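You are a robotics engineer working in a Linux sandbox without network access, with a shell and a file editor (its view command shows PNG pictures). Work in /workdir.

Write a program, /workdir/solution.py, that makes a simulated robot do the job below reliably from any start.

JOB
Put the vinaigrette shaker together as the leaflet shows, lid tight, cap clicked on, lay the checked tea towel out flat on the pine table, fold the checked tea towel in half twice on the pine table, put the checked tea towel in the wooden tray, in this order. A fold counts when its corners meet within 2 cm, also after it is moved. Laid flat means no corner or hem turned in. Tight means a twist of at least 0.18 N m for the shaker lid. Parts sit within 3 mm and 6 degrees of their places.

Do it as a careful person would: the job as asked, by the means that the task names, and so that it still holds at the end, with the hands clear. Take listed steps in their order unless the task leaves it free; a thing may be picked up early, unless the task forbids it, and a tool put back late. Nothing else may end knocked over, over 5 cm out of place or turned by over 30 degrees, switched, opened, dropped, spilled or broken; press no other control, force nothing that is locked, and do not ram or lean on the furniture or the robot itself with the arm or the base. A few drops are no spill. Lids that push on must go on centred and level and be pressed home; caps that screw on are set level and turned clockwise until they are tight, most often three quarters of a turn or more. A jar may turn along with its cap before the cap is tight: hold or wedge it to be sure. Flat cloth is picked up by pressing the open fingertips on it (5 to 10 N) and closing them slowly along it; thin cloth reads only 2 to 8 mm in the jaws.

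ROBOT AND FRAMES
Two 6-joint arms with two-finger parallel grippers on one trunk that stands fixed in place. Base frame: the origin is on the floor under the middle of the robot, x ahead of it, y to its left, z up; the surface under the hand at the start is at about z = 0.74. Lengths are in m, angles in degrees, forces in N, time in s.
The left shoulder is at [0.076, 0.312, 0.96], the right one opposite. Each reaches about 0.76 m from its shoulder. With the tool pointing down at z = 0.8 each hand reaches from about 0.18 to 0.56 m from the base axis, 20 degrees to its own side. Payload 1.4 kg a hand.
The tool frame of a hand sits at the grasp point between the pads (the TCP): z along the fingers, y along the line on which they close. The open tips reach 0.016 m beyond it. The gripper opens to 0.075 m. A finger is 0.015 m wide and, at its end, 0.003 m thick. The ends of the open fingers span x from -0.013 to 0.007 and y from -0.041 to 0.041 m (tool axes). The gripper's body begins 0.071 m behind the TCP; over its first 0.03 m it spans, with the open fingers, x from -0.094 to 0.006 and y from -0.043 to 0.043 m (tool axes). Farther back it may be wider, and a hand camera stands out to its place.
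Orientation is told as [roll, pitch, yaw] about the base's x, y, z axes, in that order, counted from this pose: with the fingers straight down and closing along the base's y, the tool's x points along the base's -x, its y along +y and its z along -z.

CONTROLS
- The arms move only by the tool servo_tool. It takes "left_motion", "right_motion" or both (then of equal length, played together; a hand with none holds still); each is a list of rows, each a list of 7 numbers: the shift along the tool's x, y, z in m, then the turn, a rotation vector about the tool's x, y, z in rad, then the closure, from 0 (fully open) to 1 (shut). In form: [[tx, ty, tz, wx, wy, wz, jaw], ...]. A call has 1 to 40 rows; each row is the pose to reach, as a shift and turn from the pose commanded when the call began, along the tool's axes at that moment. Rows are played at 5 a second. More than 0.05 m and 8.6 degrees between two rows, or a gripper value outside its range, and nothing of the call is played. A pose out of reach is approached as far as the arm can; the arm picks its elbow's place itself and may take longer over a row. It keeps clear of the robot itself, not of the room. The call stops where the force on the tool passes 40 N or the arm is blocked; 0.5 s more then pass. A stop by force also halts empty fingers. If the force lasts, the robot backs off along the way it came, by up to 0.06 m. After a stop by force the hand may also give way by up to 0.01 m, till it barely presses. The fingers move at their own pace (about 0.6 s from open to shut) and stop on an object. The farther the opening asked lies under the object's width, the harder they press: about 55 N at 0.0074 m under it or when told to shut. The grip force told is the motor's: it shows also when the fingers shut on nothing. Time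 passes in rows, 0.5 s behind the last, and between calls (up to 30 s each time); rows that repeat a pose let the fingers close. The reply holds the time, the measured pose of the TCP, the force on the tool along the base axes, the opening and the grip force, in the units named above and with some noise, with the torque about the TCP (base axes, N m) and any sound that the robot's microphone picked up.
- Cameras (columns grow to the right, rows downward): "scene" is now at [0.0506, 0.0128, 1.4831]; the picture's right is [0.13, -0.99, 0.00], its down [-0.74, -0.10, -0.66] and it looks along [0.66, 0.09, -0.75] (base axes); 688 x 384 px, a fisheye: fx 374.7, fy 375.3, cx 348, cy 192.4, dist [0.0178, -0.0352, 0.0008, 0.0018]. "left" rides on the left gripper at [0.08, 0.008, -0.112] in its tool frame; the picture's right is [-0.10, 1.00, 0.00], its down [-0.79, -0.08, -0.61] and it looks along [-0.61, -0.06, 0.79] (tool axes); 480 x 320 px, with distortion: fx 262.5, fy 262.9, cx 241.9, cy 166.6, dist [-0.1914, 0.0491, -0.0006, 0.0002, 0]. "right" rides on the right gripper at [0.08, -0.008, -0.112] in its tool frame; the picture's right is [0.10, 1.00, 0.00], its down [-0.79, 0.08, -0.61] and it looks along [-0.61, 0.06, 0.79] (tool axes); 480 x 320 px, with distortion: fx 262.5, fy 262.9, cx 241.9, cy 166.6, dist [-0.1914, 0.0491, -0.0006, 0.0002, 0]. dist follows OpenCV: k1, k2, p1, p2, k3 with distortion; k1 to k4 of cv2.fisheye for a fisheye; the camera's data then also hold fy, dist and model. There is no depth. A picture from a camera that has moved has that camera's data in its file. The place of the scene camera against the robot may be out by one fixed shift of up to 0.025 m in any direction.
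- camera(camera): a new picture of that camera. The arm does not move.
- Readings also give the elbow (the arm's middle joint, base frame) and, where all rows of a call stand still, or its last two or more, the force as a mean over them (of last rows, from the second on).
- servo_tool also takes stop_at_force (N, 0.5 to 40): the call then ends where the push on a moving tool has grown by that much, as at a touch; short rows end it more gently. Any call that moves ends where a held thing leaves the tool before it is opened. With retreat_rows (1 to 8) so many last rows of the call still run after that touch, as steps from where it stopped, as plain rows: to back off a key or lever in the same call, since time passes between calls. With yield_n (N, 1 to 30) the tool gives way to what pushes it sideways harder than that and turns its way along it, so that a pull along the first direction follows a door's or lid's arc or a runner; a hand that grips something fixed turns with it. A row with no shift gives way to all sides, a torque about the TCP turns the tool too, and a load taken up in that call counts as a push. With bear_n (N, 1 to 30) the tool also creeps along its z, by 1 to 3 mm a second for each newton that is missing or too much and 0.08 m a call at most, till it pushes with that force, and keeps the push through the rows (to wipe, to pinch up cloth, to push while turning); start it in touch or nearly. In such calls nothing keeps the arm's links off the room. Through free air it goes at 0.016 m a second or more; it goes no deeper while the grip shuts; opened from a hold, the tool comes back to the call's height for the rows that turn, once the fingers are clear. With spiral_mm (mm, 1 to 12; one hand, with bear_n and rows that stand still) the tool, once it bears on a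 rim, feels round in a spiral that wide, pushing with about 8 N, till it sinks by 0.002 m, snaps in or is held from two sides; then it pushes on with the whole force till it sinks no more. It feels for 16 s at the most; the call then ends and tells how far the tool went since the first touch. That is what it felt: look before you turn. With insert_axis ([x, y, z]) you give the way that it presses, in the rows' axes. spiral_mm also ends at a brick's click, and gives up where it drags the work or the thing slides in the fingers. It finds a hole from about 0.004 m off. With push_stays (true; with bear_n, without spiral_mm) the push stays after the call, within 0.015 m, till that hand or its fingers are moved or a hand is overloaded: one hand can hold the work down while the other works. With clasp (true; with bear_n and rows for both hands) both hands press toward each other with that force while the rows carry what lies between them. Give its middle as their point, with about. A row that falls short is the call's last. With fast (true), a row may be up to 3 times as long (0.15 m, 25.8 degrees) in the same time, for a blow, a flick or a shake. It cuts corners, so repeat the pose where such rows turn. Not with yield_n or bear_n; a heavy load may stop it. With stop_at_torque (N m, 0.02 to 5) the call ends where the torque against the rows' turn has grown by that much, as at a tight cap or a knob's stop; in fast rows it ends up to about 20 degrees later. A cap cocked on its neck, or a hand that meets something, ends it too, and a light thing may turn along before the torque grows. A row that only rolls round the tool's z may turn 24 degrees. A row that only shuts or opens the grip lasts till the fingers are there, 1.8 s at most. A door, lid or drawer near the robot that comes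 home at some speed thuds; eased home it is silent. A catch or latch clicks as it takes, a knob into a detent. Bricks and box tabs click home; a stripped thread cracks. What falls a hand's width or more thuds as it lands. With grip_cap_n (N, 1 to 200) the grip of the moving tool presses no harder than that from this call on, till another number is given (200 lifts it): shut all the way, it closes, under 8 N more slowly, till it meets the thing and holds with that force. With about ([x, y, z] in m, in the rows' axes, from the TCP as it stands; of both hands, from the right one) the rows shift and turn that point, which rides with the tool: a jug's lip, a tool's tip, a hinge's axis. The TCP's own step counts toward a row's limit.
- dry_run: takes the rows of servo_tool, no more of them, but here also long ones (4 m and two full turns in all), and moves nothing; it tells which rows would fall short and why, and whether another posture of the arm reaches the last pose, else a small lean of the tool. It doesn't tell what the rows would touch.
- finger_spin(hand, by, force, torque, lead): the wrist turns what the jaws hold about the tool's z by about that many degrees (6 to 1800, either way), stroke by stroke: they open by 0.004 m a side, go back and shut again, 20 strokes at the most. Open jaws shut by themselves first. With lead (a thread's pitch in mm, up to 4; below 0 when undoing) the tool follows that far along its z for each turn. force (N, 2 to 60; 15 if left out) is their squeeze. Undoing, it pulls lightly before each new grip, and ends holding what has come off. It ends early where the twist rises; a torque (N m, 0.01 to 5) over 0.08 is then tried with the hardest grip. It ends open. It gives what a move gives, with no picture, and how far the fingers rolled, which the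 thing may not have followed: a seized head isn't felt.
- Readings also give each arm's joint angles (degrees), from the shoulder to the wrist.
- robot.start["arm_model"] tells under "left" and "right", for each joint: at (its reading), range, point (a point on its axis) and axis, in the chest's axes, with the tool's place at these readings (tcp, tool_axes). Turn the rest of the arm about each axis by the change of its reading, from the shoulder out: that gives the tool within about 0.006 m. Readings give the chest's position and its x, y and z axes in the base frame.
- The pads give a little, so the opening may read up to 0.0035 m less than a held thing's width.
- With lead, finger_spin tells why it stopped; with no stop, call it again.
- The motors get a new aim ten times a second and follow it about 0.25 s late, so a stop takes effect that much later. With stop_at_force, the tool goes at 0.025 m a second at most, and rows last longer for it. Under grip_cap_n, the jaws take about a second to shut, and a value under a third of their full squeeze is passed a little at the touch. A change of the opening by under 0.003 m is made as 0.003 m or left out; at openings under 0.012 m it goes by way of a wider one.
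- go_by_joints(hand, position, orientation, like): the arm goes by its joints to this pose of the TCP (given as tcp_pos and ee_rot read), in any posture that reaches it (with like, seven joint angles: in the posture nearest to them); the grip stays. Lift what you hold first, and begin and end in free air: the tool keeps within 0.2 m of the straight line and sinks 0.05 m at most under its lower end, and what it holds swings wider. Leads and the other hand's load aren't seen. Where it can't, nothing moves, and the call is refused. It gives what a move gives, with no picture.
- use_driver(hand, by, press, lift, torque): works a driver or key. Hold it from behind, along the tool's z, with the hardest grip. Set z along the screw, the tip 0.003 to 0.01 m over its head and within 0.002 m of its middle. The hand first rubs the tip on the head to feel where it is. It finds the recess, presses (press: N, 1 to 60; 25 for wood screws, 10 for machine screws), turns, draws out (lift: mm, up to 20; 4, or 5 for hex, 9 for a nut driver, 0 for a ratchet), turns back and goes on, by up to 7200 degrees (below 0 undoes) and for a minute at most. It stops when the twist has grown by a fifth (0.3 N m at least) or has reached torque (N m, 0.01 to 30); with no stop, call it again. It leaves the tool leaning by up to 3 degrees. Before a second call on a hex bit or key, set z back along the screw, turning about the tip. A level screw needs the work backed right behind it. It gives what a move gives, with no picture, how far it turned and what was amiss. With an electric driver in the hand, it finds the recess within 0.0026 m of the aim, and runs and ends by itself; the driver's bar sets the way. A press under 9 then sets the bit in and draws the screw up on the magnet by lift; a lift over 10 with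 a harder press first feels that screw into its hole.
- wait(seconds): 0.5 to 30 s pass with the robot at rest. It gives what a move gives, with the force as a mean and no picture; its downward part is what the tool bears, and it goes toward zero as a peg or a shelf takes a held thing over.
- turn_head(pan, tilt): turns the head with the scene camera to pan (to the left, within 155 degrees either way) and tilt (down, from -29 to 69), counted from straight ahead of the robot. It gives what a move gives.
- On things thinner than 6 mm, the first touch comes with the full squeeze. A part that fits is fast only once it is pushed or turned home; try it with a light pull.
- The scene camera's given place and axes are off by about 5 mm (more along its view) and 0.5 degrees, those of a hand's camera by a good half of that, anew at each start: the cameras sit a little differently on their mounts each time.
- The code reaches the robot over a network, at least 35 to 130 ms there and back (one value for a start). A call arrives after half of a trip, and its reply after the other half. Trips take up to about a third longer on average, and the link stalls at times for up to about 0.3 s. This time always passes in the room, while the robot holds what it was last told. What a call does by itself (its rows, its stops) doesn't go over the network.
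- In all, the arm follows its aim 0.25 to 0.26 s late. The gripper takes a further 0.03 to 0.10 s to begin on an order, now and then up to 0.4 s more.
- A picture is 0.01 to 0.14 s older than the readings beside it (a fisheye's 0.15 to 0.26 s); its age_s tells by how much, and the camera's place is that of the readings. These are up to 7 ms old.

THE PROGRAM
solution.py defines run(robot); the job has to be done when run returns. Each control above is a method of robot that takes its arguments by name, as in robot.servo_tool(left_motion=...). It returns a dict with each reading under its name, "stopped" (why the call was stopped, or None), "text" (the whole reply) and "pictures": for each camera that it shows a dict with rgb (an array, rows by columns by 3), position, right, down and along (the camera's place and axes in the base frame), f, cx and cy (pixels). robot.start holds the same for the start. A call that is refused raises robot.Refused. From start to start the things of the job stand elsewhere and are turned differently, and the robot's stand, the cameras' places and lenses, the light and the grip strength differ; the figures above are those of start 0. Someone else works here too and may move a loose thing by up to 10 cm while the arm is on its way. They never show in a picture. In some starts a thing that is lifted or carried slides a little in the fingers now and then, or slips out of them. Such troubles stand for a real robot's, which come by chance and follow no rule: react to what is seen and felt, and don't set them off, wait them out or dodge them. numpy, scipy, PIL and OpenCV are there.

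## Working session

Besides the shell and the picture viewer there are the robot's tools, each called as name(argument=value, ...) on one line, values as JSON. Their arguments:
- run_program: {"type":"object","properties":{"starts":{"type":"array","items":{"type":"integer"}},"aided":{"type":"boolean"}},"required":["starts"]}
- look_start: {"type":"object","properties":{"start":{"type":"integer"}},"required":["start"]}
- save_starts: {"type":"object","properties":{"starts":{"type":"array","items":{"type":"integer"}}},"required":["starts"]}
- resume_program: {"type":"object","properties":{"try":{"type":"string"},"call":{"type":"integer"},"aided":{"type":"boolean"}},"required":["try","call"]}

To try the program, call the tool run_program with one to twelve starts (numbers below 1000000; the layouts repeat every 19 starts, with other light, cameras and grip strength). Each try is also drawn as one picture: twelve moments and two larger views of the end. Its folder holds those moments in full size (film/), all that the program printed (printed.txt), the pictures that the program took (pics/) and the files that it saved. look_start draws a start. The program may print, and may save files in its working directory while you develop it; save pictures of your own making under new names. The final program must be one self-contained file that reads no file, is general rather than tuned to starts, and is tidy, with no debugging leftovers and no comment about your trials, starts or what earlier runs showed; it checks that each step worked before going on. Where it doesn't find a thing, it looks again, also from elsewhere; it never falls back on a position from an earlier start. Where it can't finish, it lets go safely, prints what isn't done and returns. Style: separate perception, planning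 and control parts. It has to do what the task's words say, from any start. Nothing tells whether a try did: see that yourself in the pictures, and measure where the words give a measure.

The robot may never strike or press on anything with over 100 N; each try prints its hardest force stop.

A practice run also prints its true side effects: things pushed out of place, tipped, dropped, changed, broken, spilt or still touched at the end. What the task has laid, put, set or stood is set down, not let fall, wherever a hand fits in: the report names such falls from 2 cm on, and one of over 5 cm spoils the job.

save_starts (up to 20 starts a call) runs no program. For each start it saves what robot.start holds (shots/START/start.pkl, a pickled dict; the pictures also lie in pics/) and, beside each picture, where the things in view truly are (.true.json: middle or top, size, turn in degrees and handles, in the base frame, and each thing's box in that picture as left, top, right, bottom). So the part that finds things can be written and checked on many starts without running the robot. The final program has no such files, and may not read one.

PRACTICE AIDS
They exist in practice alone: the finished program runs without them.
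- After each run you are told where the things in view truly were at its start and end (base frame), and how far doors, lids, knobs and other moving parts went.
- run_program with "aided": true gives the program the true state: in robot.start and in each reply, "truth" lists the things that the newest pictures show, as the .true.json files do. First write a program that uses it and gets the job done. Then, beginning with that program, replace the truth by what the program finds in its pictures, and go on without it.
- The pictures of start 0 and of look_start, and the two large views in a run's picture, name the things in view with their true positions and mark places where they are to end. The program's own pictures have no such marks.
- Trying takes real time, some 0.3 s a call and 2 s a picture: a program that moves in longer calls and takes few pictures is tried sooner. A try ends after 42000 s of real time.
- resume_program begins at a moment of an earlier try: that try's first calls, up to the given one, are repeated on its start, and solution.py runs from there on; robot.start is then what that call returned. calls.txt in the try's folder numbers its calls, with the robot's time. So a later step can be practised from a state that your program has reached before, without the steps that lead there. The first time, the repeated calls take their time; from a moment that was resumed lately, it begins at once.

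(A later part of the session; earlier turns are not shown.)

```bash
cd /workdir/dev; cat src/32_cloth_planning.py src/60_towel.py
```

```text
TIPS = vec(-0.001, 0, 0.016)
USUAL_TOWEL = (0.34, 0.48)


def plan_spread(layout, size=USUAL_TOWEL):
    """Where the towel is to lie, with a long hem toward the robot: off the tray, and off the board if it can be."""
    options, paper = [], cKDTree(WORKTOP.points(0)[layout.leaflet][:, :2])
    tray, board = (slab.outline(0.02)[0] for slab in (layout.tray, layout.board))
    for y, yaw in itertools.product(np.arange(-0.25, 0.1, 0.005), range(-8, 9, 2)):
        near = 0.217 + size[1] / 2 * abs(heading(yaw)[1])
        spread = Slab(vec(near + size[0] / 2, y), yaw, size)
        wants = (3 * (0.03 - spread.distance(tray).min()), 0.025 - spread.distance(board).min(),
                 2 * (0.08 - paper.query(spread.outline(0.03)[0])[0].min()))
        options.append((np.square(np.maximum(wants, 0)).sum() + (yaw / 300) ** 2 + (y / 30) ** 2, spread))
    return best(options)


def room_beyond(layout, spread):
    """How far from the middle of its place, away from the robot, the towel may hang without touching the leaflet."""
    paper = (WORKTOP.points(0)[layout.leaflet][:, :2] - spread.centre) @ spread.axes.T
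    ahead = paper[abs(paper[:, 1]) < spread.size[1] / 2 + 0.02, 0]
    return min(ahead.min(initial=1.0) - 0.015, 0.615 - spread.centre[0])


def tips_at(point, axes):
    """The tool's pose in which the fingertips stand on a point."""
    return Pose(point - axes @ TIPS + UP * 0.007 * abs(axes[2, 0]), axes)


def yaw_of(pose):
    """The yaw that a tool would have if it were swung to point down."""
    return bearing(-(rotation_between(pose.R[:, 2], -UP) @ pose.R[:, 0]))


@dataclass
class Station:
    """Where a hand that carries cloth is to have its fingertips, and its yaw.

    `lean` is the level vector, in degrees, along which it would like to point its fingers.
    """
    point: np.ndarray
    yaw: float
    lean: np.ndarray

    def toward(self, other, share):
        return Station(*(a + (b - a) * share for a, b in zip(vars(self).values(), vars(other).values())))

    @property
    def fingers(self):
        return rotation(np.cross(self.lean, UP)) @ -UP


UPRIGHT = np.zeros(3)


def station_of(arm):
    """The station of an arm's target. The yaw is counted on from the arm's outward bearing."""
    pose, out = arm.target, arm.outward(arm.target.p)
    lean = unit(at_height(pose.R[:, 2], 0)) * angle_between(pose.R[:, 2], -UP)
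    return Station(pose.to_base(TIPS), out + wrap(yaw_of(pose) - out), lean)


def subdivided(ways):
    """The ways, {arm: [Station]}, from where the arms are and in short steps that they take together."""
    ways = {arm: [station_of(arm)] + way for arm, way in ways.items()}
    counts = np.max([[math.ceil(max(norm(b.point - a.point) / 0.04, abs(b.yaw - a.yaw) / 15, 0.5))
                      for a, b in zip(way, way[1:])] for way in ways.values()], axis=0)
    return {arm: [a.toward(b, k / count) for a, b, count in zip(way, way[1:], counts) for k in range(1, count + 1)]
            for arm, way in ways.items()}


def strain(arms, postures, stations):
    """How much {arm: joint angles} miss {arm: Station} and crowd the robot itself, as residuals."""
    residuals, balls = [], {arm: arm.chain.balls(postures.get(arm, arm.goal)) for arm in arms}
    for arm, station in stations.items():
        pose = arm.chain.true_pose(postures[arm], arm.errors)
        body = pose.to_base(BODY_CORNERS)
        residuals += [(pose.to_base(TIPS) - station.point) / 0.0002, wrap(yaw_of(pose) - station.yaw) / 2,
                      (pose.R[:, 2] - station.fingers) / 0.4,
                      np.maximum(10 - np.minimum(postures[arm] - Chain.LOW, Chain.HIGH - postures[arm]), 0) / 1.5,
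                      np.maximum(0.012 - body_gaps(balls[arm]), 0) / 0.002,
                      np.maximum(0.012 - np.minimum(platform_gaps(body), body[:, 2] - TABLE - TRAY_HEIGHT), 0) / 0.002]
    return vec(*residuals, np.maximum(0.04 - ball_gaps(*balls.values()).min(0), 0) / 0.004)


def plan_carry(arms, ways):
    """The poses along {arm: [Station]}. The hands lean as far as reach and the room between them call for."""
    tracks, routes, count = subdivided(ways), {arm: [] for arm in ways}, len(ways)
    low, high = np.tile(Chain.LOW + 2, count), np.tile(Chain.HIGH - 2, count)
    joints = np.clip(vec(*(arm.goal for arm in tracks)), low + 0.1, high - 0.1)
    for stations in zip(*tracks.values()):
        stations, last = dict(zip(tracks, stations)), joints
        joints = least_squares(lambda q: vec(strain(arms, dict(zip(tracks, q.reshape(-1, 6))), stations), (q - last) / 40),
                               last, bounds=(low, high), x_scale=10, ftol=1e-3, max_nfev=25).x
        for (arm, station), q in zip(stations.items(), joints.reshape(-1, 6)):
            routes[arm].append(arm.chain.true_pose(q, arm.errors))
            if norm(routes[arm][-1].to_base(TIPS) - station.point) > 0.03:
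                raise Trouble(f"the {arm.name} arm does not reach {np.round(station.point, 2)}")
    return routes


def plan_pinch(arms, arm, point, yaws, room, gap):
    """A pose with both fingertips level on a point, at one of the yaws, a list of (cost, yaw); or None."""
    options, point = [], at_height(point, TABLE + BOARD_HEIGHT * (room.layout.board.distance(point) < gap / 3))
    for (cost, yaw), pitch in itertools.product(yaws, (0, 8, -8, 16, -16, 24, -24, 32, -32, 40, -40)):
        pose = tips_at(point, tool_axes(yaw, pitch))
        cost += abs(pitch) / 16 + awkwardness(arm, pose, room, gap)
        if cost < math.inf:
            spare = min(arm_gap(arms, {arm: each}) for each in (pose, pose.raised(0.04)))
            options.append((cost + 8 * max(1 - spare / 0.04, 0) if spare > 0.005 else math.inf, pose))
    return best(options)


def astride(corner, facing=None):
    """The yaws at which the fingers stand on either side of a corner; by choice with the camera
    over the cloth if `facing` is true, and on the other side if it is false."""
    inward = bearing(corner.inward)
    return [(abs(turn) / 12 + 6 * (facing is not None and facing != (side == 180)), inward + side + turn)
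            for side in (0, 180) for turn in (0, 15, -15, 30, -30, 45, -45)]


@dataclass
class Bite:
    """How a corner is taken. One fingertip pins it, `depth` in from the hem that is to be carried and `side` in
    from the other; the second, `gap` away, pushes the cloth up against it, `slant` degrees off square to that hem."""
    depth: float
    side: float
    slant: float
    gap: float

    def pin(self, corner, normal):
        """The pinned place, given the bearing that leads from the carried hem into the cloth."""
        return corner.tip + self.depth * heading(normal) + self.side * heading(normal + 90 * handedness(corner, normal))

    def way(self, corner, normal):
        return heading(normal + self.slant * handedness(corner, normal))


def handedness(corner, normal):
    return np.sign(wrap(bearing(corner.inward) - normal))


SQUARE, SKEW, SIDEWAYS = Bite(0.044, 0.022, 0, 0.056), Bite(0.039, 0.039, 45, 0.062), Bite(0.022, 0.044, 90, 0.056)


def draping(height, tension=0.045):
    """How far short of its end a hand is that holds cloth at this height without dragging what lies already."""
    hanging = math.sqrt(height * height + 2 * height * tension)
    return hanging - tension * math.asinh(hanging / tension)


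def laying(length, tension=0.012):
    """The (distance, height) stations of a hand that lays hanging cloth of this length out from its free hem."""
    heights = [height for height in np.arange(length - 0.03, 0.02, -0.045)]
    return [(-0.02, length + 0.025)] + [(length - draping(height, tension), height) for height in heights]


PINCH_GAP = 0.05


def fingertips(arm):
    return arm.pose.to_base(TIPS)


class ClothHandler:
    """Pinches, moves and lets go of cloth."""

    def __init__(self, rig, layout, parts):
        self.rig, self.layout = rig, layout
        self.room = Room(layout, parts, heap=False)
        self.holding, self.sag = set(), {arm: 0.0 for arm in rig.arms}

    def survey(self):
        return Cloth(self.rig.look(), self.layout)

    def glance(self, arm, point):
        return Cloth(self.rig.look(arm), self.layout, patch(point))

    def plan(self, arm, point, yaws, gap=PINCH_GAP):
        pose = plan_pinch(self.rig.arms, arm, point, yaws, self.room, gap)
        if pose is None:
            raise Trouble(f"the {arm.name} hand cannot get at the towel")
        return pose

    def hover(self, arm, pose):
        """Brings the open hand over a pose, to where its camera has a good view of the place."""
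        self.rig.travel(arm, overhead(arm, pose, pose.p[2] + 0.065), hold=3, gap=WIDEST, grip_cap_n=200)

    def press_on(self, arm, pose, gap, force, within=0.0025):
        """Sets the open fingertips down at a pose. Returns that pose at the height where they came to rest."""
        rig, push = self.rig, 0.0
        rig.straight({arm: pose.raised(0.02)}, pace=0.015, gap=gap)
        rig.settle({arm: pose.raised(0.02)}, within=within, tries=4)
        rig.straight({arm: pose.raised(0.004)}, pace=0.006, free=False)
        for _ in range(6):
            if arm.force[2] > force:
                break
            push += np.clip(force + 1.5 - arm.force[2], 0, 4)
            rig.follow({arm: [pose.raised(0.004)]}, least=2, push={arm: -UP * push})
        trace("pressed", (arm.pose.p - pose.p) * 1000, arm.force[2], push)  #DBG
        self.sag[arm] = arm.pose.p[2] - pose.p[2]
        return pose.raised(self.sag[arm])

    def level(self, arm, pose, gap):
        """Tips the pressing hand till both fingers bear. Returns the pose, tipped likewise."""
        axis, gain, levers = unit(np.cross(pose.R[:, 1], UP)), 4.5, [0]
        for _ in range(4):
            levers.append((arm.torque - np.cross(pose.R @ TIPS, arm.force)) @ axis / max(arm.force[2], 3))
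            if abs(levers[-1]) < 0.25 * gap:
                break
            gain /= 2 if levers[-1] * levers[-2] < 0 else 1
            turn = rotation(axis * np.clip(gain * levers[-1] * arm.force[2], -1.2, 1.2))
            self.rig.nudge({arm: arm.target.turned(turn, arm.target.to_base(TIPS))})
        trace("level", arm.name, mm(levers[1:]), round(math.degrees(arm.pose.R[2, 1]), 2))  #DBG
        return pose.turned(rotation(axis * math.degrees(arm.pose.R[2, 1] - pose.R[2, 1])), pose.to_base(TIPS))

    def work_jaws(self, shifts, gap, rows=8):
        """Opens or shuts the fingers on cloth while the hands shift by {arm: vector}.

        Cloth that gives in the jaws ends a call as if it had been dropped, so the call is taken up again.
        """
        goals, push = {arm: [arm.target.shifted(shift)] for arm, shift in shifts.items()}, {arm: arm.load for arm in shifts}
        for _ in range(4):
            with contextlib.suppress(Dropped):
                return self.rig.follow(goals, gap=gap, push=push, least=rows, hold=3, free=False)
            for arm in shifts:
                arm.gap, rows = arm.opening, 4

    def close_on(self, arm, pose, shift):
        """Shuts the pressing fingers along the cloth and lifts them clear."""
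        self.work_jaws({arm: shift}, 0)
        self.rig.straight({arm: pose.shifted(at_height(fingertips(arm) - pose.to_base(TIPS), 0.006))}, pace=0.01)
        trace("pinched", arm.name, arm.opening, round(yaw_of(arm.pose)), round(angle_between(arm.pose.R[:, 2], -UP)), towel_held(arm))  #DBG
        self.holding.add(arm)
        self.check_grips()

    def plough(self, arm, pose, way, gap):
        """Pins the cloth with one fingertip and pushes its hem up against that, along `way`, with the other."""
        pose = pose.turned(rotation(np.cross(way, UP) * 1.5), pose.to_base(TIPS)).raised(0.001)
        self.close_on(arm, self.level(arm, self.press_on(arm, pose, gap, 8, 0.0015), gap), way * gap / 2)

    def take_corner(self, arm, corner, normal, bites):
        """Takes a square corner by the first of the bites that the hand can make. Returns that bite."""
        for bite in bites:
            way = bite.way(corner, normal)
            yaws = [(0, bearing(way) + 90), (0, bearing(way) - 90)]
            pose = plan_pinch(self.rig.arms, arm, bite.pin(corner, normal) - way * bite.gap / 2, yaws, self.room, bite.gap)
            if pose:
                break
        else:
            raise Trouble(f"the {arm.name} hand cannot get at the towel's corner")
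        self.hover(arm, pose)
        seen, sides = self.glance(arm, corner.tip).corner_at(corner, 0.025)
        trace("corner", arm.name, sides, mm(seen.tip - corner.tip), near_truth(seen.tip), bite.slant)  #DBG
        if not sides:
            raise Trouble("a corner of the towel is not where it was")
        self.plough(arm, pose.shifted(seen.tip - corner.tip), way, bite.gap)
        return bite

    def check_grips(self):
        for arm in list(self.holding):
            if arm.opening < 0.0004:
                self.holding.remove(arm)
                raise Dropped(f"the {arm.name} hand has no hold on the towel")

    def carry(self, ways, pace=0.02, **options):
        """Takes the fingertips together along {arm: [Station]}."""
        routes = plan_carry(self.rig.arms, ways)
        trace("carry", round(min(arm_gap(self.rig.arms, dict(zip(routes, ps))) for ps in zip(*routes.values())), 3), [(max(round(angle_between(p.R[:, 2], -UP)) for p in r), round(angle_between(r[-1].R[:, 2], -UP)), round(yaw_of(r[-1])), round(1000 * norm(r[-1].to_base(TIPS) - ways[a][-1].point))) for a, r in routes.items()])  #DBG
        self.rig.follow(routes, pace=pace, **options)
        self.check_grips()

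    def release(self, *arms, gap=0.045):
        self.holding -= set(arms)
        self.work_jaws({arm: np.zeros(3) for arm in arms}, gap, rows=5)
        spy("opened", *arms)  #DBG
        self.rig.straight({arm: overhead(arm, arm.target, arm.target.p[2] + 0.05) for arm in arms}, pace=0.012, hold=0)

    def withdraw(self, *arms):
        arms = arms or self.rig.arms
        self.rig.straight({arm: overhead(arm, arm.target.shifted(vec(0, 0.05 * arm.side, 0))) for arm in arms}, hold=0)
        park(self.rig, *arms)

    def low(self, point):
        """The place just over whatever lies about a point."""
        heights = ndimage.maximum_filter(self.layout.heights * ~self.layout.leaflet, 19)
        return at_height(point, TABLE + 0.012 + self.layout.at(point[None], heights)[0])


class Folder(ClothHandler):
    """Folds the towel that lies flat."""

    def land(self, ends, way, bites, stances, beyond, aside, floor):
        """Lays the hem that is held onto the corners {arm: Corner} of the layer below, coming along `way`.

        The hands keep their stances, {arm: (yaw, lean)}. They stop `beyond` and `aside` of where their bites
        would put them, with the fingertips `floor` over the table. Returns the corners as they were seen.
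        """
        arms, normal = self.rig.arms, bearing(-way)
        span = norm(np.subtract(*(arm.target.to_base(TIPS)[:2] for arm in arms)))

        def descend(heights, **options):
            pins = np.array([bites[arm].pin(ends[arm], normal) for arm in arms])
            pins = pins.mean(0) + np.outer((0.5, -0.5), unit(pins[0] - pins[1]) * span) + way * beyond + aside
            self.carry({arm: [Station(pin - way * (draping(height) - draping(floor)) + UP * (height + self.sag[arm]),
                                      *stances[arm]) for height in heights] for arm, pin in zip(arms, pins)}, **options)

        descend((0.11, 0.085), hold=3)
        for arm in arms:
            seen, sides = self.glance(arm, ends[arm].tip).corner_at(ends[arm], 0.03)
            trace("under", arm.name, sides, mm(seen.tip - ends[arm].tip), near_truth(seen.tip, 0.04))  #DBG
            ends[arm] = seen
        descend((0.06, 0.04, floor + 0.008), pace=0.01)
        self.rig.settle({arm: arm.target for arm in arms}, within=0.002, tries=2)
        self.rig.straight({arm: arm.target.shifted(way * 0.003 - UP * 0.008) for arm in arms}, pace=0.005)
        spy("landed", *arms)  #DBG
        self.release(*arms)
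        self.withdraw()

    def fold_first(self, sheet, near=0.24, right=(SKEW, SIDEWAYS), left=(SQUARE,), beyond=0.0, floor=0.018, share=0.009):
        """Lifts the towel by its left hem, lays half of it out to the right and the other half back over that."""
        rig, width, length = self.rig, *sheet.size
        bites = {rig.right: self.take_corner(rig.right, sheet.corner(-1, 1), sheet.yaw - 90, right)}
        starts = {rig.right: station_of(rig.right)}
        self.carry({rig.right: [replace(starts[rig.right], lean=starts[rig.right].lean + vec(20, 0, 0))]}, hold=0)
        bites[rig.left] = self.take_corner(rig.left, sheet.corner(1, 1), sheet.yaw - 90, left)
        starts[rig.left] = station_of(rig.left)
        span = norm((starts[rig.left].point - starts[rig.right].point)[:2]) - 0.002
        stances = {arm: (start.yaw - sheet.yaw, start.lean * 0.6) for arm, start in starts.items()}
        hem = min(0.1, self.layout.board.corners()[:, 1].min() - 0.035)
        rows = {rig.right: near + bites[rig.right].side, rig.left: near + bites[rig.right].side + span}
        drop = 0.97 * length - np.mean([bite.depth for bite in bites.values()])

        def in_row(stations, **options):
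            self.carry({arm: [Station(vec(rows[arm], y, TABLE + height + np.mean([b.depth for b in bites.values()]) - bites[arm].depth), *stances[arm]) for y, height in stations]
                        for arm in rig.arms}, **options)

        y = starts[rig.left].point[1]
        self.carry({arm: [replace(start, point=start.point + vec(0, -0.01, 0.06))] for arm, start in starts.items()}, hold=0)
        way = [(hem - ahead, height) for ahead, height in laying(drop) if height > drop - length / 2]
        in_row([(y - 0.07, 0.2), (y - 0.11, 0.36), (hem + 0.02, drop + 0.03), (hem + 0.05, drop + 0.03)], hold=6)
        spy("hang")  #DBG
        in_row(way[1:], hold=2)
        spy("lower")  #DBG
        ends = {arm: Corner(vec(near + (width - 0.012) * (arm.side > 0), hem, TABLE), heading(-90 - 45 * arm.side))
                for arm in rig.arms}
        cloth = self.survey()
        ends = {arm: cloth.corner_at(end, 0.06)[0] for arm, end in ends.items()}
        trace("ends", [near_truth(end.tip) for end in ends.values()])  #DBG
        in_row([(hem - 0.19, 0.185), (hem - 0.15, 0.155)], hold=0)
        self.land(ends, heading(90), bites, stances, beyond, heading(0) * share, floor)

    def fold_second(self, sheet, beyond=0.012, floor=0.014, back=15, far=0.48):
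        """Turns the near half over onto the far one, which is first drawn into easy reach."""
        rig, way = self.rig, heading(sheet.yaw)
        bites = {arm: self.take_corner(arm, sheet.corner(-1, arm.side), sheet.yaw, [SQUARE]) for arm in rig.arms}
        starts = {arm: station_of(arm) for arm in rig.arms}
        ends = {arm: sheet.corner(1, arm.side) for arm in rig.arms}
        slide = max(np.mean([end.tip[0] for end in ends.values()]) - far, 0)
        travel, half = sheet.size[0] - 2 * SQUARE.depth - 0.015, sheet.size[0] / 2 - SQUARE.depth - 0.01
        rise = [(0.006, 0.04), (0.02, 0.085), (half - slide, half), (half - slide + 0.03, half - 0.005)]
        self.carry({arm: [replace(start, point=start.point + way * ahead + UP * (height - 0.006)) for ahead, height in rise]
                    for arm, start in starts.items()}, hold=2)
        spy("top")  #DBG
        cloth = self.survey()
        ends = {arm: cloth.corner_at(replace(end, tip=end.tip - way * slide), 0.05)[0] for arm, end in ends.items()}
        trace("ends", [near_truth(end.tip) for end in ends.values()])  #DBG
        stances = {arm: (start.yaw, start.lean - way * back) for arm, start in starts.items()}
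        self.land(ends, way, bites, stances, beyond, np.zeros(3), floor)
```

```bash
cd /workdir/dev; cat src/26_cloth.py src/40_control.py src/50_job.py
```

```text
CLOTH = Grid((0.15, 0.72), (-0.76, 0.5), 0.002)
CLOTH_LEVEL = TABLE + 0.002
CHECK = 0.04


@dataclass
class Corner:
    """A corner of the cloth's outline: its tip, its bisector and the angle between its sides."""
    tip: np.ndarray
    inward: np.ndarray
    angle: float = 90


def contour_of(mask, grid):
    """The outline of a mask, anticlockwise, with a point every millimetre."""
    contours, _ = cv2.findContours(mask.astype(np.uint8), cv2.RETR_EXTERNAL, cv2.CHAIN_APPROX_NONE)
    if not contours or cv2.contourArea(max(contours, key=len)) * grid.cell ** 2 < 4e-4:
        return np.zeros((0, 2))
    points = ndimage.gaussian_filter1d(grid.place(max(contours, key=len)[:, 0, ::-1]), 1.2, axis=0, mode="wrap")
    points = np.vstack([points, points[:1]])
    marks = np.r_[0, np.cumsum(norm(np.diff(points, axis=0)))]
    points = np.array([np.interp(np.arange(0, marks[-1], 0.001), marks, column) for column in points.T]).T
    return points if cross2(points, np.roll(points, -1, 0)).sum() > 0 else points[::-1]


def line_through(points):
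    """A point on the line that fits the points best, and its direction from first to last."""
    way = np.linalg.svd(points - points.mean(0), full_matrices=False)[2][0]
    return points.mean(0), way * np.sign(way @ (points[-1] - points[0]))


def corners_of(contour, reach=35, bluntest=135):
    """The jutting corners of a contour, judged by `reach` millimetres of each side."""
    if len(contour) < 3 * reach:
        return []
    back, ahead = (unit(np.roll(contour, shift, 0) - contour) for shift in (reach, -reach))
    angles = np.degrees(np.arctan2(cross2(ahead, back), (ahead * back).sum(1))) % 360
    corners = []
    for index in np.flatnonzero((angles == ndimage.minimum_filter1d(angles, reach + 1, mode="wrap")) & (angles < bluntest)):
        (a, u), (b, v) = (line_through(contour.take(index + way * np.arange(6, reach + 1), 0, mode="wrap"))
                          for way in (1, -1))
        tip = a + u * cross2(b - a, v) / max(cross2(u, v), 1e-6)
        if norm(tip - contour[index]) > 0.008:
            tip, u, v = contour[index], ahead[index], back[index]
        corners.append(Corner(vec(tip, TABLE), vec(unit(u + v), 0), angle_between(u, v)))
    return corners


def checks_in(red, mask, grid):
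    """The middles of the red squares in which the towel's stripes cross."""
    red = ndimage.gaussian_filter(red, 0.0028 / grid.cell)
    peaks = np.argwhere((red == ndimage.maximum_filter(red, round(0.016 / grid.cell) | 1)) & mask & (red > 0.2))
    peaks = peaks[((peaks > 0) & (peaks < np.array(red.shape) - 1)).all(1)]
    if not len(peaks):
        return np.zeros((0, 2))
    peaks = peaks[red[tuple(peaks.T)] > 0.62 * np.percentile(red[tuple(peaks.T)], 80)]
    middle = red[tuple(peaks.T)]
    sides = np.array([[red[tuple((peaks + way * step).T)] for step in np.eye(2, dtype=int)] for way in (-1, 1)])
    return grid.place(peaks + ((sides[1] - sides[0]) / np.maximum(4 * middle - 2 * sides.sum(0), 1e-6)).T)


class Weave:
    """A run of checks that belong to one unbroken piece of the cloth, grown from one of them.

    `weft` holds their places on the cloth itself and `points` those on the table.
    """

    def __init__(self, checks, seed, yaw, slack=0.007):
        self.weft, self.points = np.zeros((0, 2)), np.zeros((0, 2))
        if not len(checks):
            return
        tree, self.axes = cKDTree(checks), np.array([heading(yaw)[:2], heading(yaw + 90)[:2]])
        taken = {(0, 0): tree.query(seed[:2])[1]}
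        while len(taken) > len(self.points):
            self.weft, self.points = CHECK * np.array(list(taken)), checks[list(taken.values())]
            for cell in sorted({(i + a, j + b) for i, j in taken for a, b in ((1, 0), (-1, 0), (0, 1), (0, -1))} - set(taken)):
                miss, index = tree.query(self.place(CHECK * vec(cell)))
                if miss < slack and index not in taken.values():
                    taken[cell] = index

    def _near(self, spot):
        """The affine map from the cloth to the table that holds about a spot on the cloth."""
        offsets = self.weft - spot
        weights = 1 / (1 + (norm(offsets) / 0.05) ** 4)
        design = np.c_[offsets, np.ones(len(offsets))]
        stiff = np.diag([1, 1, 0]) * 2e-4 * weights.max()
        return np.linalg.solve(design.T * weights @ design + stiff,
                               design.T * weights @ self.points + stiff[:, :2] @ self.axes)

    def place(self, spot):
        """Where a spot of the cloth lies on the table."""
        return self._near(spot)[2]

    def spot(self, place):
        """Which spot of the cloth lies at a place on the table."""
        spot = self.weft[np.argmin(norm(self.points - place[:2]))]
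        for _ in range(2):
            local = self._near(spot)
            spot = spot + np.linalg.solve(local[:2].T, place[:2] - local[2])
        return spot


class Cloth:
    """The towel as one view shows it, taken to lie on the table."""

    def __init__(self, view, layout, grid=CLOTH):
        colours = Colours(view)
        self.grid, self.mask = grid, layout.towel(view, grid)
        self.contour = contour_of(self.mask, grid)
        self.area = self.mask.sum() * grid.cell ** 2
        self.checks = checks_in(view.from_above(colours.red, grid, CLOTH_LEVEL), self.mask, grid)
        shown = view.from_above((~colours.dark).astype(np.float32), grid) > 0.9
        shown[[0, -1]] = shown[:, [0, -1]] = False
        self.shown = grown(shown, -round(0.006 / grid.cell))
        self.corners = [corner for corner in corners_of(self.contour) if self.shows(corner.tip[None])[0]]

    def shows(self, points):
        """Which of the points are in the picture and not behind a gripper."""
        return ndimage.map_coordinates(self.shown, self.grid.cells(points).T, order=0)

    def corner_near(self, guess, within):
        """The corner that is most like an expected one, or None."""
        return best((norm(corner.tip - guess.tip) + angle_between(corner.inward, guess.inward) / 3000, corner)
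                    for corner in self.corners
                    if norm(corner.tip - guess.tip) < within and angle_between(corner.inward, guess.inward) < 60)

    def edge_offset(self, start, along, outward, span, within=0.02):
        """How far the outline lies outward of an expected edge, over a span of its length; or None."""
        offsets = self.contour - start[:2]
        course = unit(np.roll(self.contour, -5, 0) - np.roll(self.contour, 5, 0))
        on_edge = (abs(offsets @ along[:2] - np.mean(span)) < np.ptp(span) / 2) & (abs(offsets @ outward[:2]) < within)
        on_edge &= (cross2(outward, course) > 0.85) & self.shows(self.contour)
        return np.median(offsets[on_edge] @ outward[:2]) if on_edge.sum() > 8 else None

    def corner_at(self, guess, within=0.02):
        """An expected square corner, moved onto each of its two sides that shows. Tells how many do."""
        sides = heading(bearing(guess.inward) + 45), heading(bearing(guess.inward) - 45)
        offsets = [self.edge_offset(guess.tip, along, -inward, (0.008, 0.045), within) for along, inward in (sides, sides[::-1])]
        shift = sum(-inward * (offset or 0) for inward, offset in zip(sides[::-1], offsets))
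        return replace(guess, tip=guess.tip + shift), sum(offset is not None for offset in offsets)

    def tip_toward(self, way, near=None, within=1.0):
        """The part of the outline that juts out farthest this way, or None."""
        points = self.contour if near is None else self.contour[norm(self.contour - near[:2]) < within]
        if not len(points):
            return None
        tip = vec(points[np.argmax(points @ way[:2])], TABLE)
        cells = self.grid.points(TABLE)[self.mask]
        return Corner(tip, unit(cells[norm(cells - tip) < 0.035].mean(0) - tip))

    def weave_at(self, corner, slack=0.007):
        """The checks that run on from a corner, along its sides."""
        return Weave(self.checks, corner.tip + 0.035 * corner.inward, bearing(corner.inward) - 45, slack)


def weave_yaw(checks, about):
    """The bearing of the stripes that run nearest to the bearing `about`."""
    pairs = cKDTree(checks).query_pairs(1.15 * CHECK, output_type="ndarray")
    steps = (checks[pairs[:, 1]] - checks[pairs[:, 0]]) @ (1, 1j)
    return about + wrap(np.angle((steps ** 4).sum(), deg=True) / 4 - about, 90)


class Sheet:
    """Cloth that lies as a rectangle, open or folded, measured on the weave of its top layer."""

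    def __init__(self, cloth, yaw):
        if len(cloth.checks) < 9:
            raise Trouble("the towel's checks do not show")
        self.cloth, self.yaw = cloth, weave_yaw(cloth.checks, yaw)
        self.weave = Weave(cloth.checks, cloth.checks.mean(0), self.yaw)
        rim = np.array([self.weave.spot(point) for point in cloth.contour[::3]])
        low, high = np.percentile(rim, (4, 96), axis=0)
        shares = (2 * rim - low - high) / (high - low)
        low, high = np.array([[np.median(rim[side * shares[:, axis] >= abs(shares).max(1), axis]) for axis in (0, 1)]
                              for side in (-1, 1)])
        self.middle, self.size = (low + high) / 2, high - low
        self.rim = rim - self.middle

    def at(self, along, across):
        """Where the spot lies that is so far from the middle, along the stripes of `yaw` and to their left."""
        return vec(self.weave.place(self.middle + (along, across)), TABLE)

    def corner(self, along, across):
        """The corner on these sides, each 1 or -1, of the middle."""
        tip = self.at(along * self.size[0] / 2, across * self.size[1] / 2)
        return Corner(tip, -unit(along * heading(self.yaw) + across * heading(self.yaw + 90)))

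    def seen_again(self, point, cloth):
        """Where a point of the sheet lies in a closer view of the cloth, or None if that view differs."""
        near = self.weave.points[norm(self.weave.points - point[:2]) < 0.075]
        if min(len(near), len(cloth.checks)) < 3:
            return None
        shifts = cloth.checks[cKDTree(cloth.checks).query(near)[1]] - near
        alike = shifts[norm(shifts - np.median(shifts, axis=0)) < 0.004]
        return point + vec(alike.mean(0), 0) if len(alike) >= 3 else None


def patch(point, reach=0.1):
    return Grid((point[0] - reach, point[0] + reach), (point[1] - reach, point[1] + reach), 0.001)


# ======================================================================================
# Control
# ======================================================================================

class Arm:
    """One arm: its calibration, its last reading, and the aim that its servo holds."""

    def __init__(self, name, start):
        self.name = name
        self.side = 1 if name == "left" else -1
        self.chain = Chain(self.side)
        self.errors = np.zeros(9)
        self.read(start)
        self.rated_mount = self.chain.forward(self.q).inverse().then(camera_pose(start["pictures"][name]))
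        self.mount = self.rated_mount
        self.aim, self.goal = self.q.copy(), self.q.copy()
        self.course = np.zeros(6)
        self.trim = np.zeros((2, 6))
        self.unsure = np.ones(6, bool)
        self.gap = self.opening
        self.load = np.zeros(3)

    def read(self, reply):
        axes = Rotation.from_euler("xyz", reply[self.name + "_ee_rot"], degrees=True).as_matrix()
        self.q = self.chain.inverse(Pose(vec(reply[self.name + "_tcp_pos"]), axes @ FINGERS_DOWN))
        self.force = vec(reply.get(self.name + "_mean force", reply[self.name + "_force"]))
        self.torque = vec(reply[self.name + "_torque"])
        self.opening = reply[self.name + "_opening"]

    @property
    def pose(self):
        return self.chain.true_pose(self.q, self.errors)

    @property
    def target(self):
        """The pose that the arm was last sent to."""
        return self.chain.true_pose(self.goal, self.errors)

    def joints_for(self, pose):
        return self.chain.reading_for(pose, self.errors)

    def margin(self, pose):
        return self.chain.margin(self.joints_for(pose))

    def outward(self, point):
        """The bearing of a point from this arm's base."""
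        return bearing(point - self.chain.base)

    def lead(self, q, course):
        """What the aim has to be ahead by for joints that move the way of `course`."""
        trim = np.where(course > 0, self.trim[0], self.trim[1])
        return course * self.chain.play(q) + abs(course) * trim

    def learn(self, run_in):
        """After a move through free air, takes in how far the joints really trailed."""
        moved = (run_in * self.course > 0.5) & (abs(self.course) > 0.99)
        miss = np.where(moved, self.aim - self.q - self.lead(self.q, self.course), 0)
        astray = self.unsure | (abs(miss) > 1)
        self.aim = self.aim - np.where(astray, miss, 0)
        for row, way in enumerate((self.course > 0, self.course < 0)):
            self.trim[row] = np.clip(self.trim[row] + np.where(way & ~astray, 0.7 * miss, 0), -1, 1)
        self.unsure &= ~moved

    def lose_aim(self):
        """The robot has set a new aim by itself: it is guessed from the force on the tool."""
        self.aim = self.q + self.chain.deflection(self.q, -self.force * (norm(self.force) > 4))
        self.goal = self.q.copy()
        self.course, self.load = np.zeros(6), np.zeros(3)
        self.unsure[:] = True


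@dataclass
class Step:
    """One row for one arm: joint angles, the opening, and the force that the tool pushes with."""
    q: np.ndarray
    gap: float
    push: np.ndarray


class Rig:
    """Moves the arms to true poses and takes pictures with true camera poses."""

    ROW_SHIFT, ROW_TURN = 0.048, 8.3

    def __init__(self, robot):
        self.robot = robot
        self.left, self.right = self.arms = Arm("left", robot.start), Arm("right", robot.start)
        self.scene_error = np.zeros(6)
        self.sounds = []
        RIG[0] = self  #DBG

    def other(self, arm):
        return self.left if arm is self.right else self.right

    def call(self, name, **arguments):
        reply = getattr(self.robot, name)(**arguments)
        for arm in self.arms:
            arm.read(reply)
        self.sounds += [line for line in reply["text"].splitlines() if line.startswith("heard")]
        return reply

    def look(self, arm=None):
        """A picture by this arm's camera, or by the scene camera."""
        name = arm.name if arm else "scene"
        picture = self.robot.camera(camera=name)["pictures"][name]
        if arm is None:
            return View(picture, corrected(camera_pose(picture), self.scene_error))
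        arm.q = arm.chain.inverse(camera_pose(picture).then(arm.rated_mount.inverse()))
        return View(picture, arm.pose.then(arm.mount), arm.q, arm.pose)

    def play(self, tracks, hold=2, free=True, **options):
        """Plays tracks of equal length, {arm: [Step]}. Tells whether a stop asked for in `options` came."""
        rows = {arm: self._rows(arm, steps + steps[-1:] * hold) for arm, steps in tracks.items()}
        rows = self._refined(rows)
        count = len(next(iter(rows.values()))) - 1
        for first in range(0, count, 40):
            batch = {arm: track[first:first + 41] for arm, track in rows.items()}
            motions = {arm.name + "_motion": self._relative(arm, track) for arm, track in batch.items()}
            for arm, track in batch.items():
                arm.aim, arm.course, step = track[-1]
                arm.goal, arm.gap, arm.load = step.q, step.gap, step.push
            if self._servo(list(batch), motions, options):
                return True
            for arm, track in batch.items():
                if "bear_n" in options:
                    arm.lose_aim()
                elif free and hold and first + 40 >= count and not arm.load.any() and norm(arm.force) < 4:
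                    arm.learn(arm.goal - track[max(len(track) - hold - 5, 0)][2].q)
        return False

    def _servo(self, arms, motions, options):
        reply = self.call("servo_tool", **motions, **options)
        stopped = reply["stopped"]
        if stopped or "out of reach" in reply["text"]:
            for arm in arms:
                arm.lose_aim()
        if max(map(float, re.findall(r"short by ([\d.]+) m", reply["text"])), default=0) > 0.012:
            raise Trouble("the arm fell short of its way")
        if stopped and "left the tool" in stopped:
            raise Dropped(stopped)
        if stopped and not {"stop_at_force", "stop_at_torque"} & set(options):
            raise Trouble(f"the arm was stopped: {stopped}")
        return bool(stopped)

    @staticmethod
    def _rows(arm, steps):
        """The aims that make the soft, sticky joints pass through the steps."""
        rows, course, last = [(arm.aim, arm.course, Step(arm.goal, arm.gap, arm.load))], arm.course, arm.goal
        for step in steps:
            course = np.clip(course + (step.q - last) / 0.06, -1, 1)
            last = step.q
            aim = step.q + arm.lead(step.q, course) + arm.chain.deflection(step.q, step.push)
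            rows.append((np.clip(aim, Chain.LOW + 0.5, Chain.HIGH - 0.5), course, step))
        return rows

    def _refined(self, rows):
        """Splits rows that are longer than the servo takes."""
        parts = 1
        for arm, track in rows.items():
            poses = [arm.chain.forward(row[0]) for row in track]
            sizes = [max(norm(b.p - a.p) / self.ROW_SHIFT, norm(rotvec_of(a.R.T @ b.R)) / self.ROW_TURN)
                     for a, b in zip(poses, poses[1:])]
            parts = np.maximum(parts, np.ceil(sizes)).astype(int)
        return {arm: track[:1] + [(a[0] + (b[0] - a[0]) * k / n, b[1], b[2])
                                  for a, b, n in zip(track, track[1:], parts) for k in range(1, n + 1)]
                for arm, track in rows.items()}

    def _relative(self, arm, track):
        origin = arm.chain.forward(track[0][0]).inverse()
        rows = []
        for aim, _, step in track[1:]:
            pose = origin.then(arm.chain.forward(aim))
            closure = min(max(1 - step.gap / WIDEST, 0), 1)
            rows.append(vec(pose.p, np.radians(rotvec_of(pose.R)), closure).tolist())
        return rows

    def follow(self, routes, pace=0.03, gap=None, push=None, least=1, **options):
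        """Takes the arms together along {arm: [Pose]}, by their joints from pose to pose."""
        knots = {}
        for arm, poses in routes.items():
            joints = [arm.joints_for(pose) for pose in poses]
            if min(arm.chain.margin(q) for q in joints) < 0:
                raise Trouble(f"a pose is out of the {arm.name} arm's reach")
            knots[arm] = np.array([arm.goal] + joints)
        lengths = np.max([[self._length(arm, a, b, pace) for a, b in zip(q, q[1:])]
                          for arm, q in knots.items()], axis=0)
        marks = np.r_[0, np.cumsum(lengths + 1e-6)]
        count = max(least, math.ceil(marks[-1]) + (marks[-1] > 2))
        shares = np.arange(1, count + 1) / count
        places = marks[-1] * (shares - 0.06 * np.sin(2 * np.pi * shares))
        tracks = {}
        for arm, q in knots.items():
            joints = np.array([np.interp(places, marks, column) for column in q.T]).T
            end_gap = arm.gap if gap is None else gap
            end_push = np.zeros(3) if push is None else push[arm]
            tracks[arm] = [Step(row, arm.gap + (end_gap - arm.gap) * share, arm.load + (end_push - arm.load) * share)
                           for row, share in zip(joints, shares)]
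        return self.play(tracks, **options)

    @staticmethod
    def _length(arm, a, b, pace):
        """The number of rows that the way between two postures takes."""
        poses = [arm.chain.forward(a + (b - a) * share) for share in (0, 0.5, 1)]
        return sum(max(norm(v.p - u.p) / pace, norm(rotvec_of(u.R.T @ v.R)) / 5.8) for u, v in zip(poses, poses[1:]))

    def straight(self, goals, **options):
        """Takes the tools together in straight lines to {arm: Pose}."""
        count = max(math.ceil(max(norm(pose.p - arm.target.p) / 0.02, norm(rotvec_of(arm.target.R.T @ pose.R)) / 8))
                    for arm, pose in goals.items()) or 1
        return self.follow({arm: [arm.target.toward(pose, k / count) for k in range(1, count + 1)]
                            for arm, pose in goals.items()}, **options)

    def settle(self, goals, within=0.001, tries=6, way=-UP):
        """Works off what friction has left between the tools and {arm: Pose}, across `way`.

        Tiny moves stick and slip, so the joints back off and ease in again, from the side that
        suits a further move along `way`.
        """
        for attempt in range(tries + 1):
            tracks = {}
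            for arm, pose in goals.items():
                wanted, error = arm.joints_for(pose), pose.p - arm.pose.p
                if norm(error - 0.7 * way * (error @ way)) > within * (1 + attempt / 8) or abs(wanted - arm.q).max() > 1:
                    run_in = wanted - arm.joints_for(pose.shifted(-0.008 * way))
                    run_in = np.where(run_in < -0.1, -1, 1) * np.clip(abs(run_in), 0.8, 2)
                    tracks[arm] = [Step(wanted - run_in * share, arm.gap, np.zeros(3))
                                   for share in (1.0, 1.1, 1.1, 1.1, 1.03, 0.55, 0.22, 0.07, 0)]
            trace("settle", [round(1000 * norm((pose.p - arm.pose.p)[:2]), 1) for arm, pose in goals.items()], level=2)  #DBG
            if not tracks or attempt == tries:
                break
            self.play(tracks)

    def nudge(self, goals):
        """Moves the aims of pressing tools a little, by just as much as takes their targets to {arm: Pose}."""
        motions = {}
        for arm, pose in goals.items():
            change = arm.joints_for(pose) - arm.goal
            track = [(arm.aim + change * share, arm.course, Step(arm.goal, arm.gap, arm.load)) for share in (0, 1, 1, 1, 1)]
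            arm.aim, arm.goal = arm.aim + change, arm.goal + change
            motions[arm.name + "_motion"] = self._relative(arm, track)
        self._servo(list(goals), motions, {})

    def grip(self, arms, gap, rows=1, hold=2, **options):
        """Sets the opening while the arms keep their aims."""
        motions = {}
        for arm in arms:
            gaps = np.linspace(arm.gap, gap, rows + 1)[1:].tolist() + [gap] * hold
            motions[arm.name + "_motion"] = [[0.0] * 6 + [min(max(1 - g / WIDEST, 0), 1)] for g in gaps]
            arm.gap = gap
        self._servo(arms, motions, options)

    def relax(self, *arms):
        """Stops pushing, where the tools are."""
        self.follow({arm: [arm.pose] for arm in arms}, least=3, free=False)

    def travel(self, arm, pose, height=OVERHEAD, **options):
        """Goes up, over everything at this height, and down to a pose; short ways stay as low as their ends."""
        if norm((pose.p - arm.target.p)[:2]) < 0.02:
            height = max(pose.p[2], arm.target.p[2])
        if arm.target.p[2] < height - 0.02:
            top = overhead(arm, arm.target, height)
            self.straight({arm: top}, hold=0)
        self.follow({arm: [overhead(arm, pose, height), pose]}, **options)


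# ======================================================================================
# The job
# ======================================================================================

def park(rig, *arms):
    rig.follow({arm: [parking(arm)] for arm in arms or rig.arms}, pace=0.04, gap=WIDEST)


def calibrate(rig):
    """Calibrates arms and cameras. Returns the table's layout and the views of the board."""
    park(rig)
    rig.call("turn_head", pan=0, tilt=58)
    overview = rig.look()
    board, tray = find_board(overview), find_tray(overview)
    if board is None or tray is None:
        raise Trouble("the board or the tray is not to be seen")
    fit = Calibration(rig.arms, board, tray)
    fit.add(None, overview, fit.BOARD, fit.TRAY)
    tours = {rig.right: [(pose, fit.TRAY) for pose in tray_viewpoints(rig.right, tray)], rig.left: []}
    for arm, tour in tours.items():
        for pose, slab in tour + [(pose, fit.BOARD) for pose in board_viewpoints(arm, board)]:
            rig.follow({arm: [pose]}, hold=3)
            fit.add(arm, rig.look(arm), slab)
        park(rig, arm)
    fit.solve((40, 25, 12, 6), [fit.BOARD])
    fit.solve((16, 10, 6, 3, 3), [fit.BOARD, fit.TRAY])
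    trace("calibrated", fit.x.round(1), [fit.support(arm) for arm in (None, *rig.arms)])  #DBG
    keep("fit", rig.arms, board, tray)  #DBG
    rig.scene_error = fit.scene_error(fit.x)
    for arm in rig.arms:
        arm.errors, arm.mount = fit.errors(arm, fit.x), fit.mount(arm, fit.x)
    for shot in fit.shots:
        shot.view.pose = fit.camera(shot.arm, shot.view, fit.x)
    layout = Layout(overview, fit.slab(fit.BOARD, fit.x), fit.slab(fit.TRAY, fit.x))
    return layout, [shot.view for shot in fit.shots if fit.BOARD in shot.cues]
```

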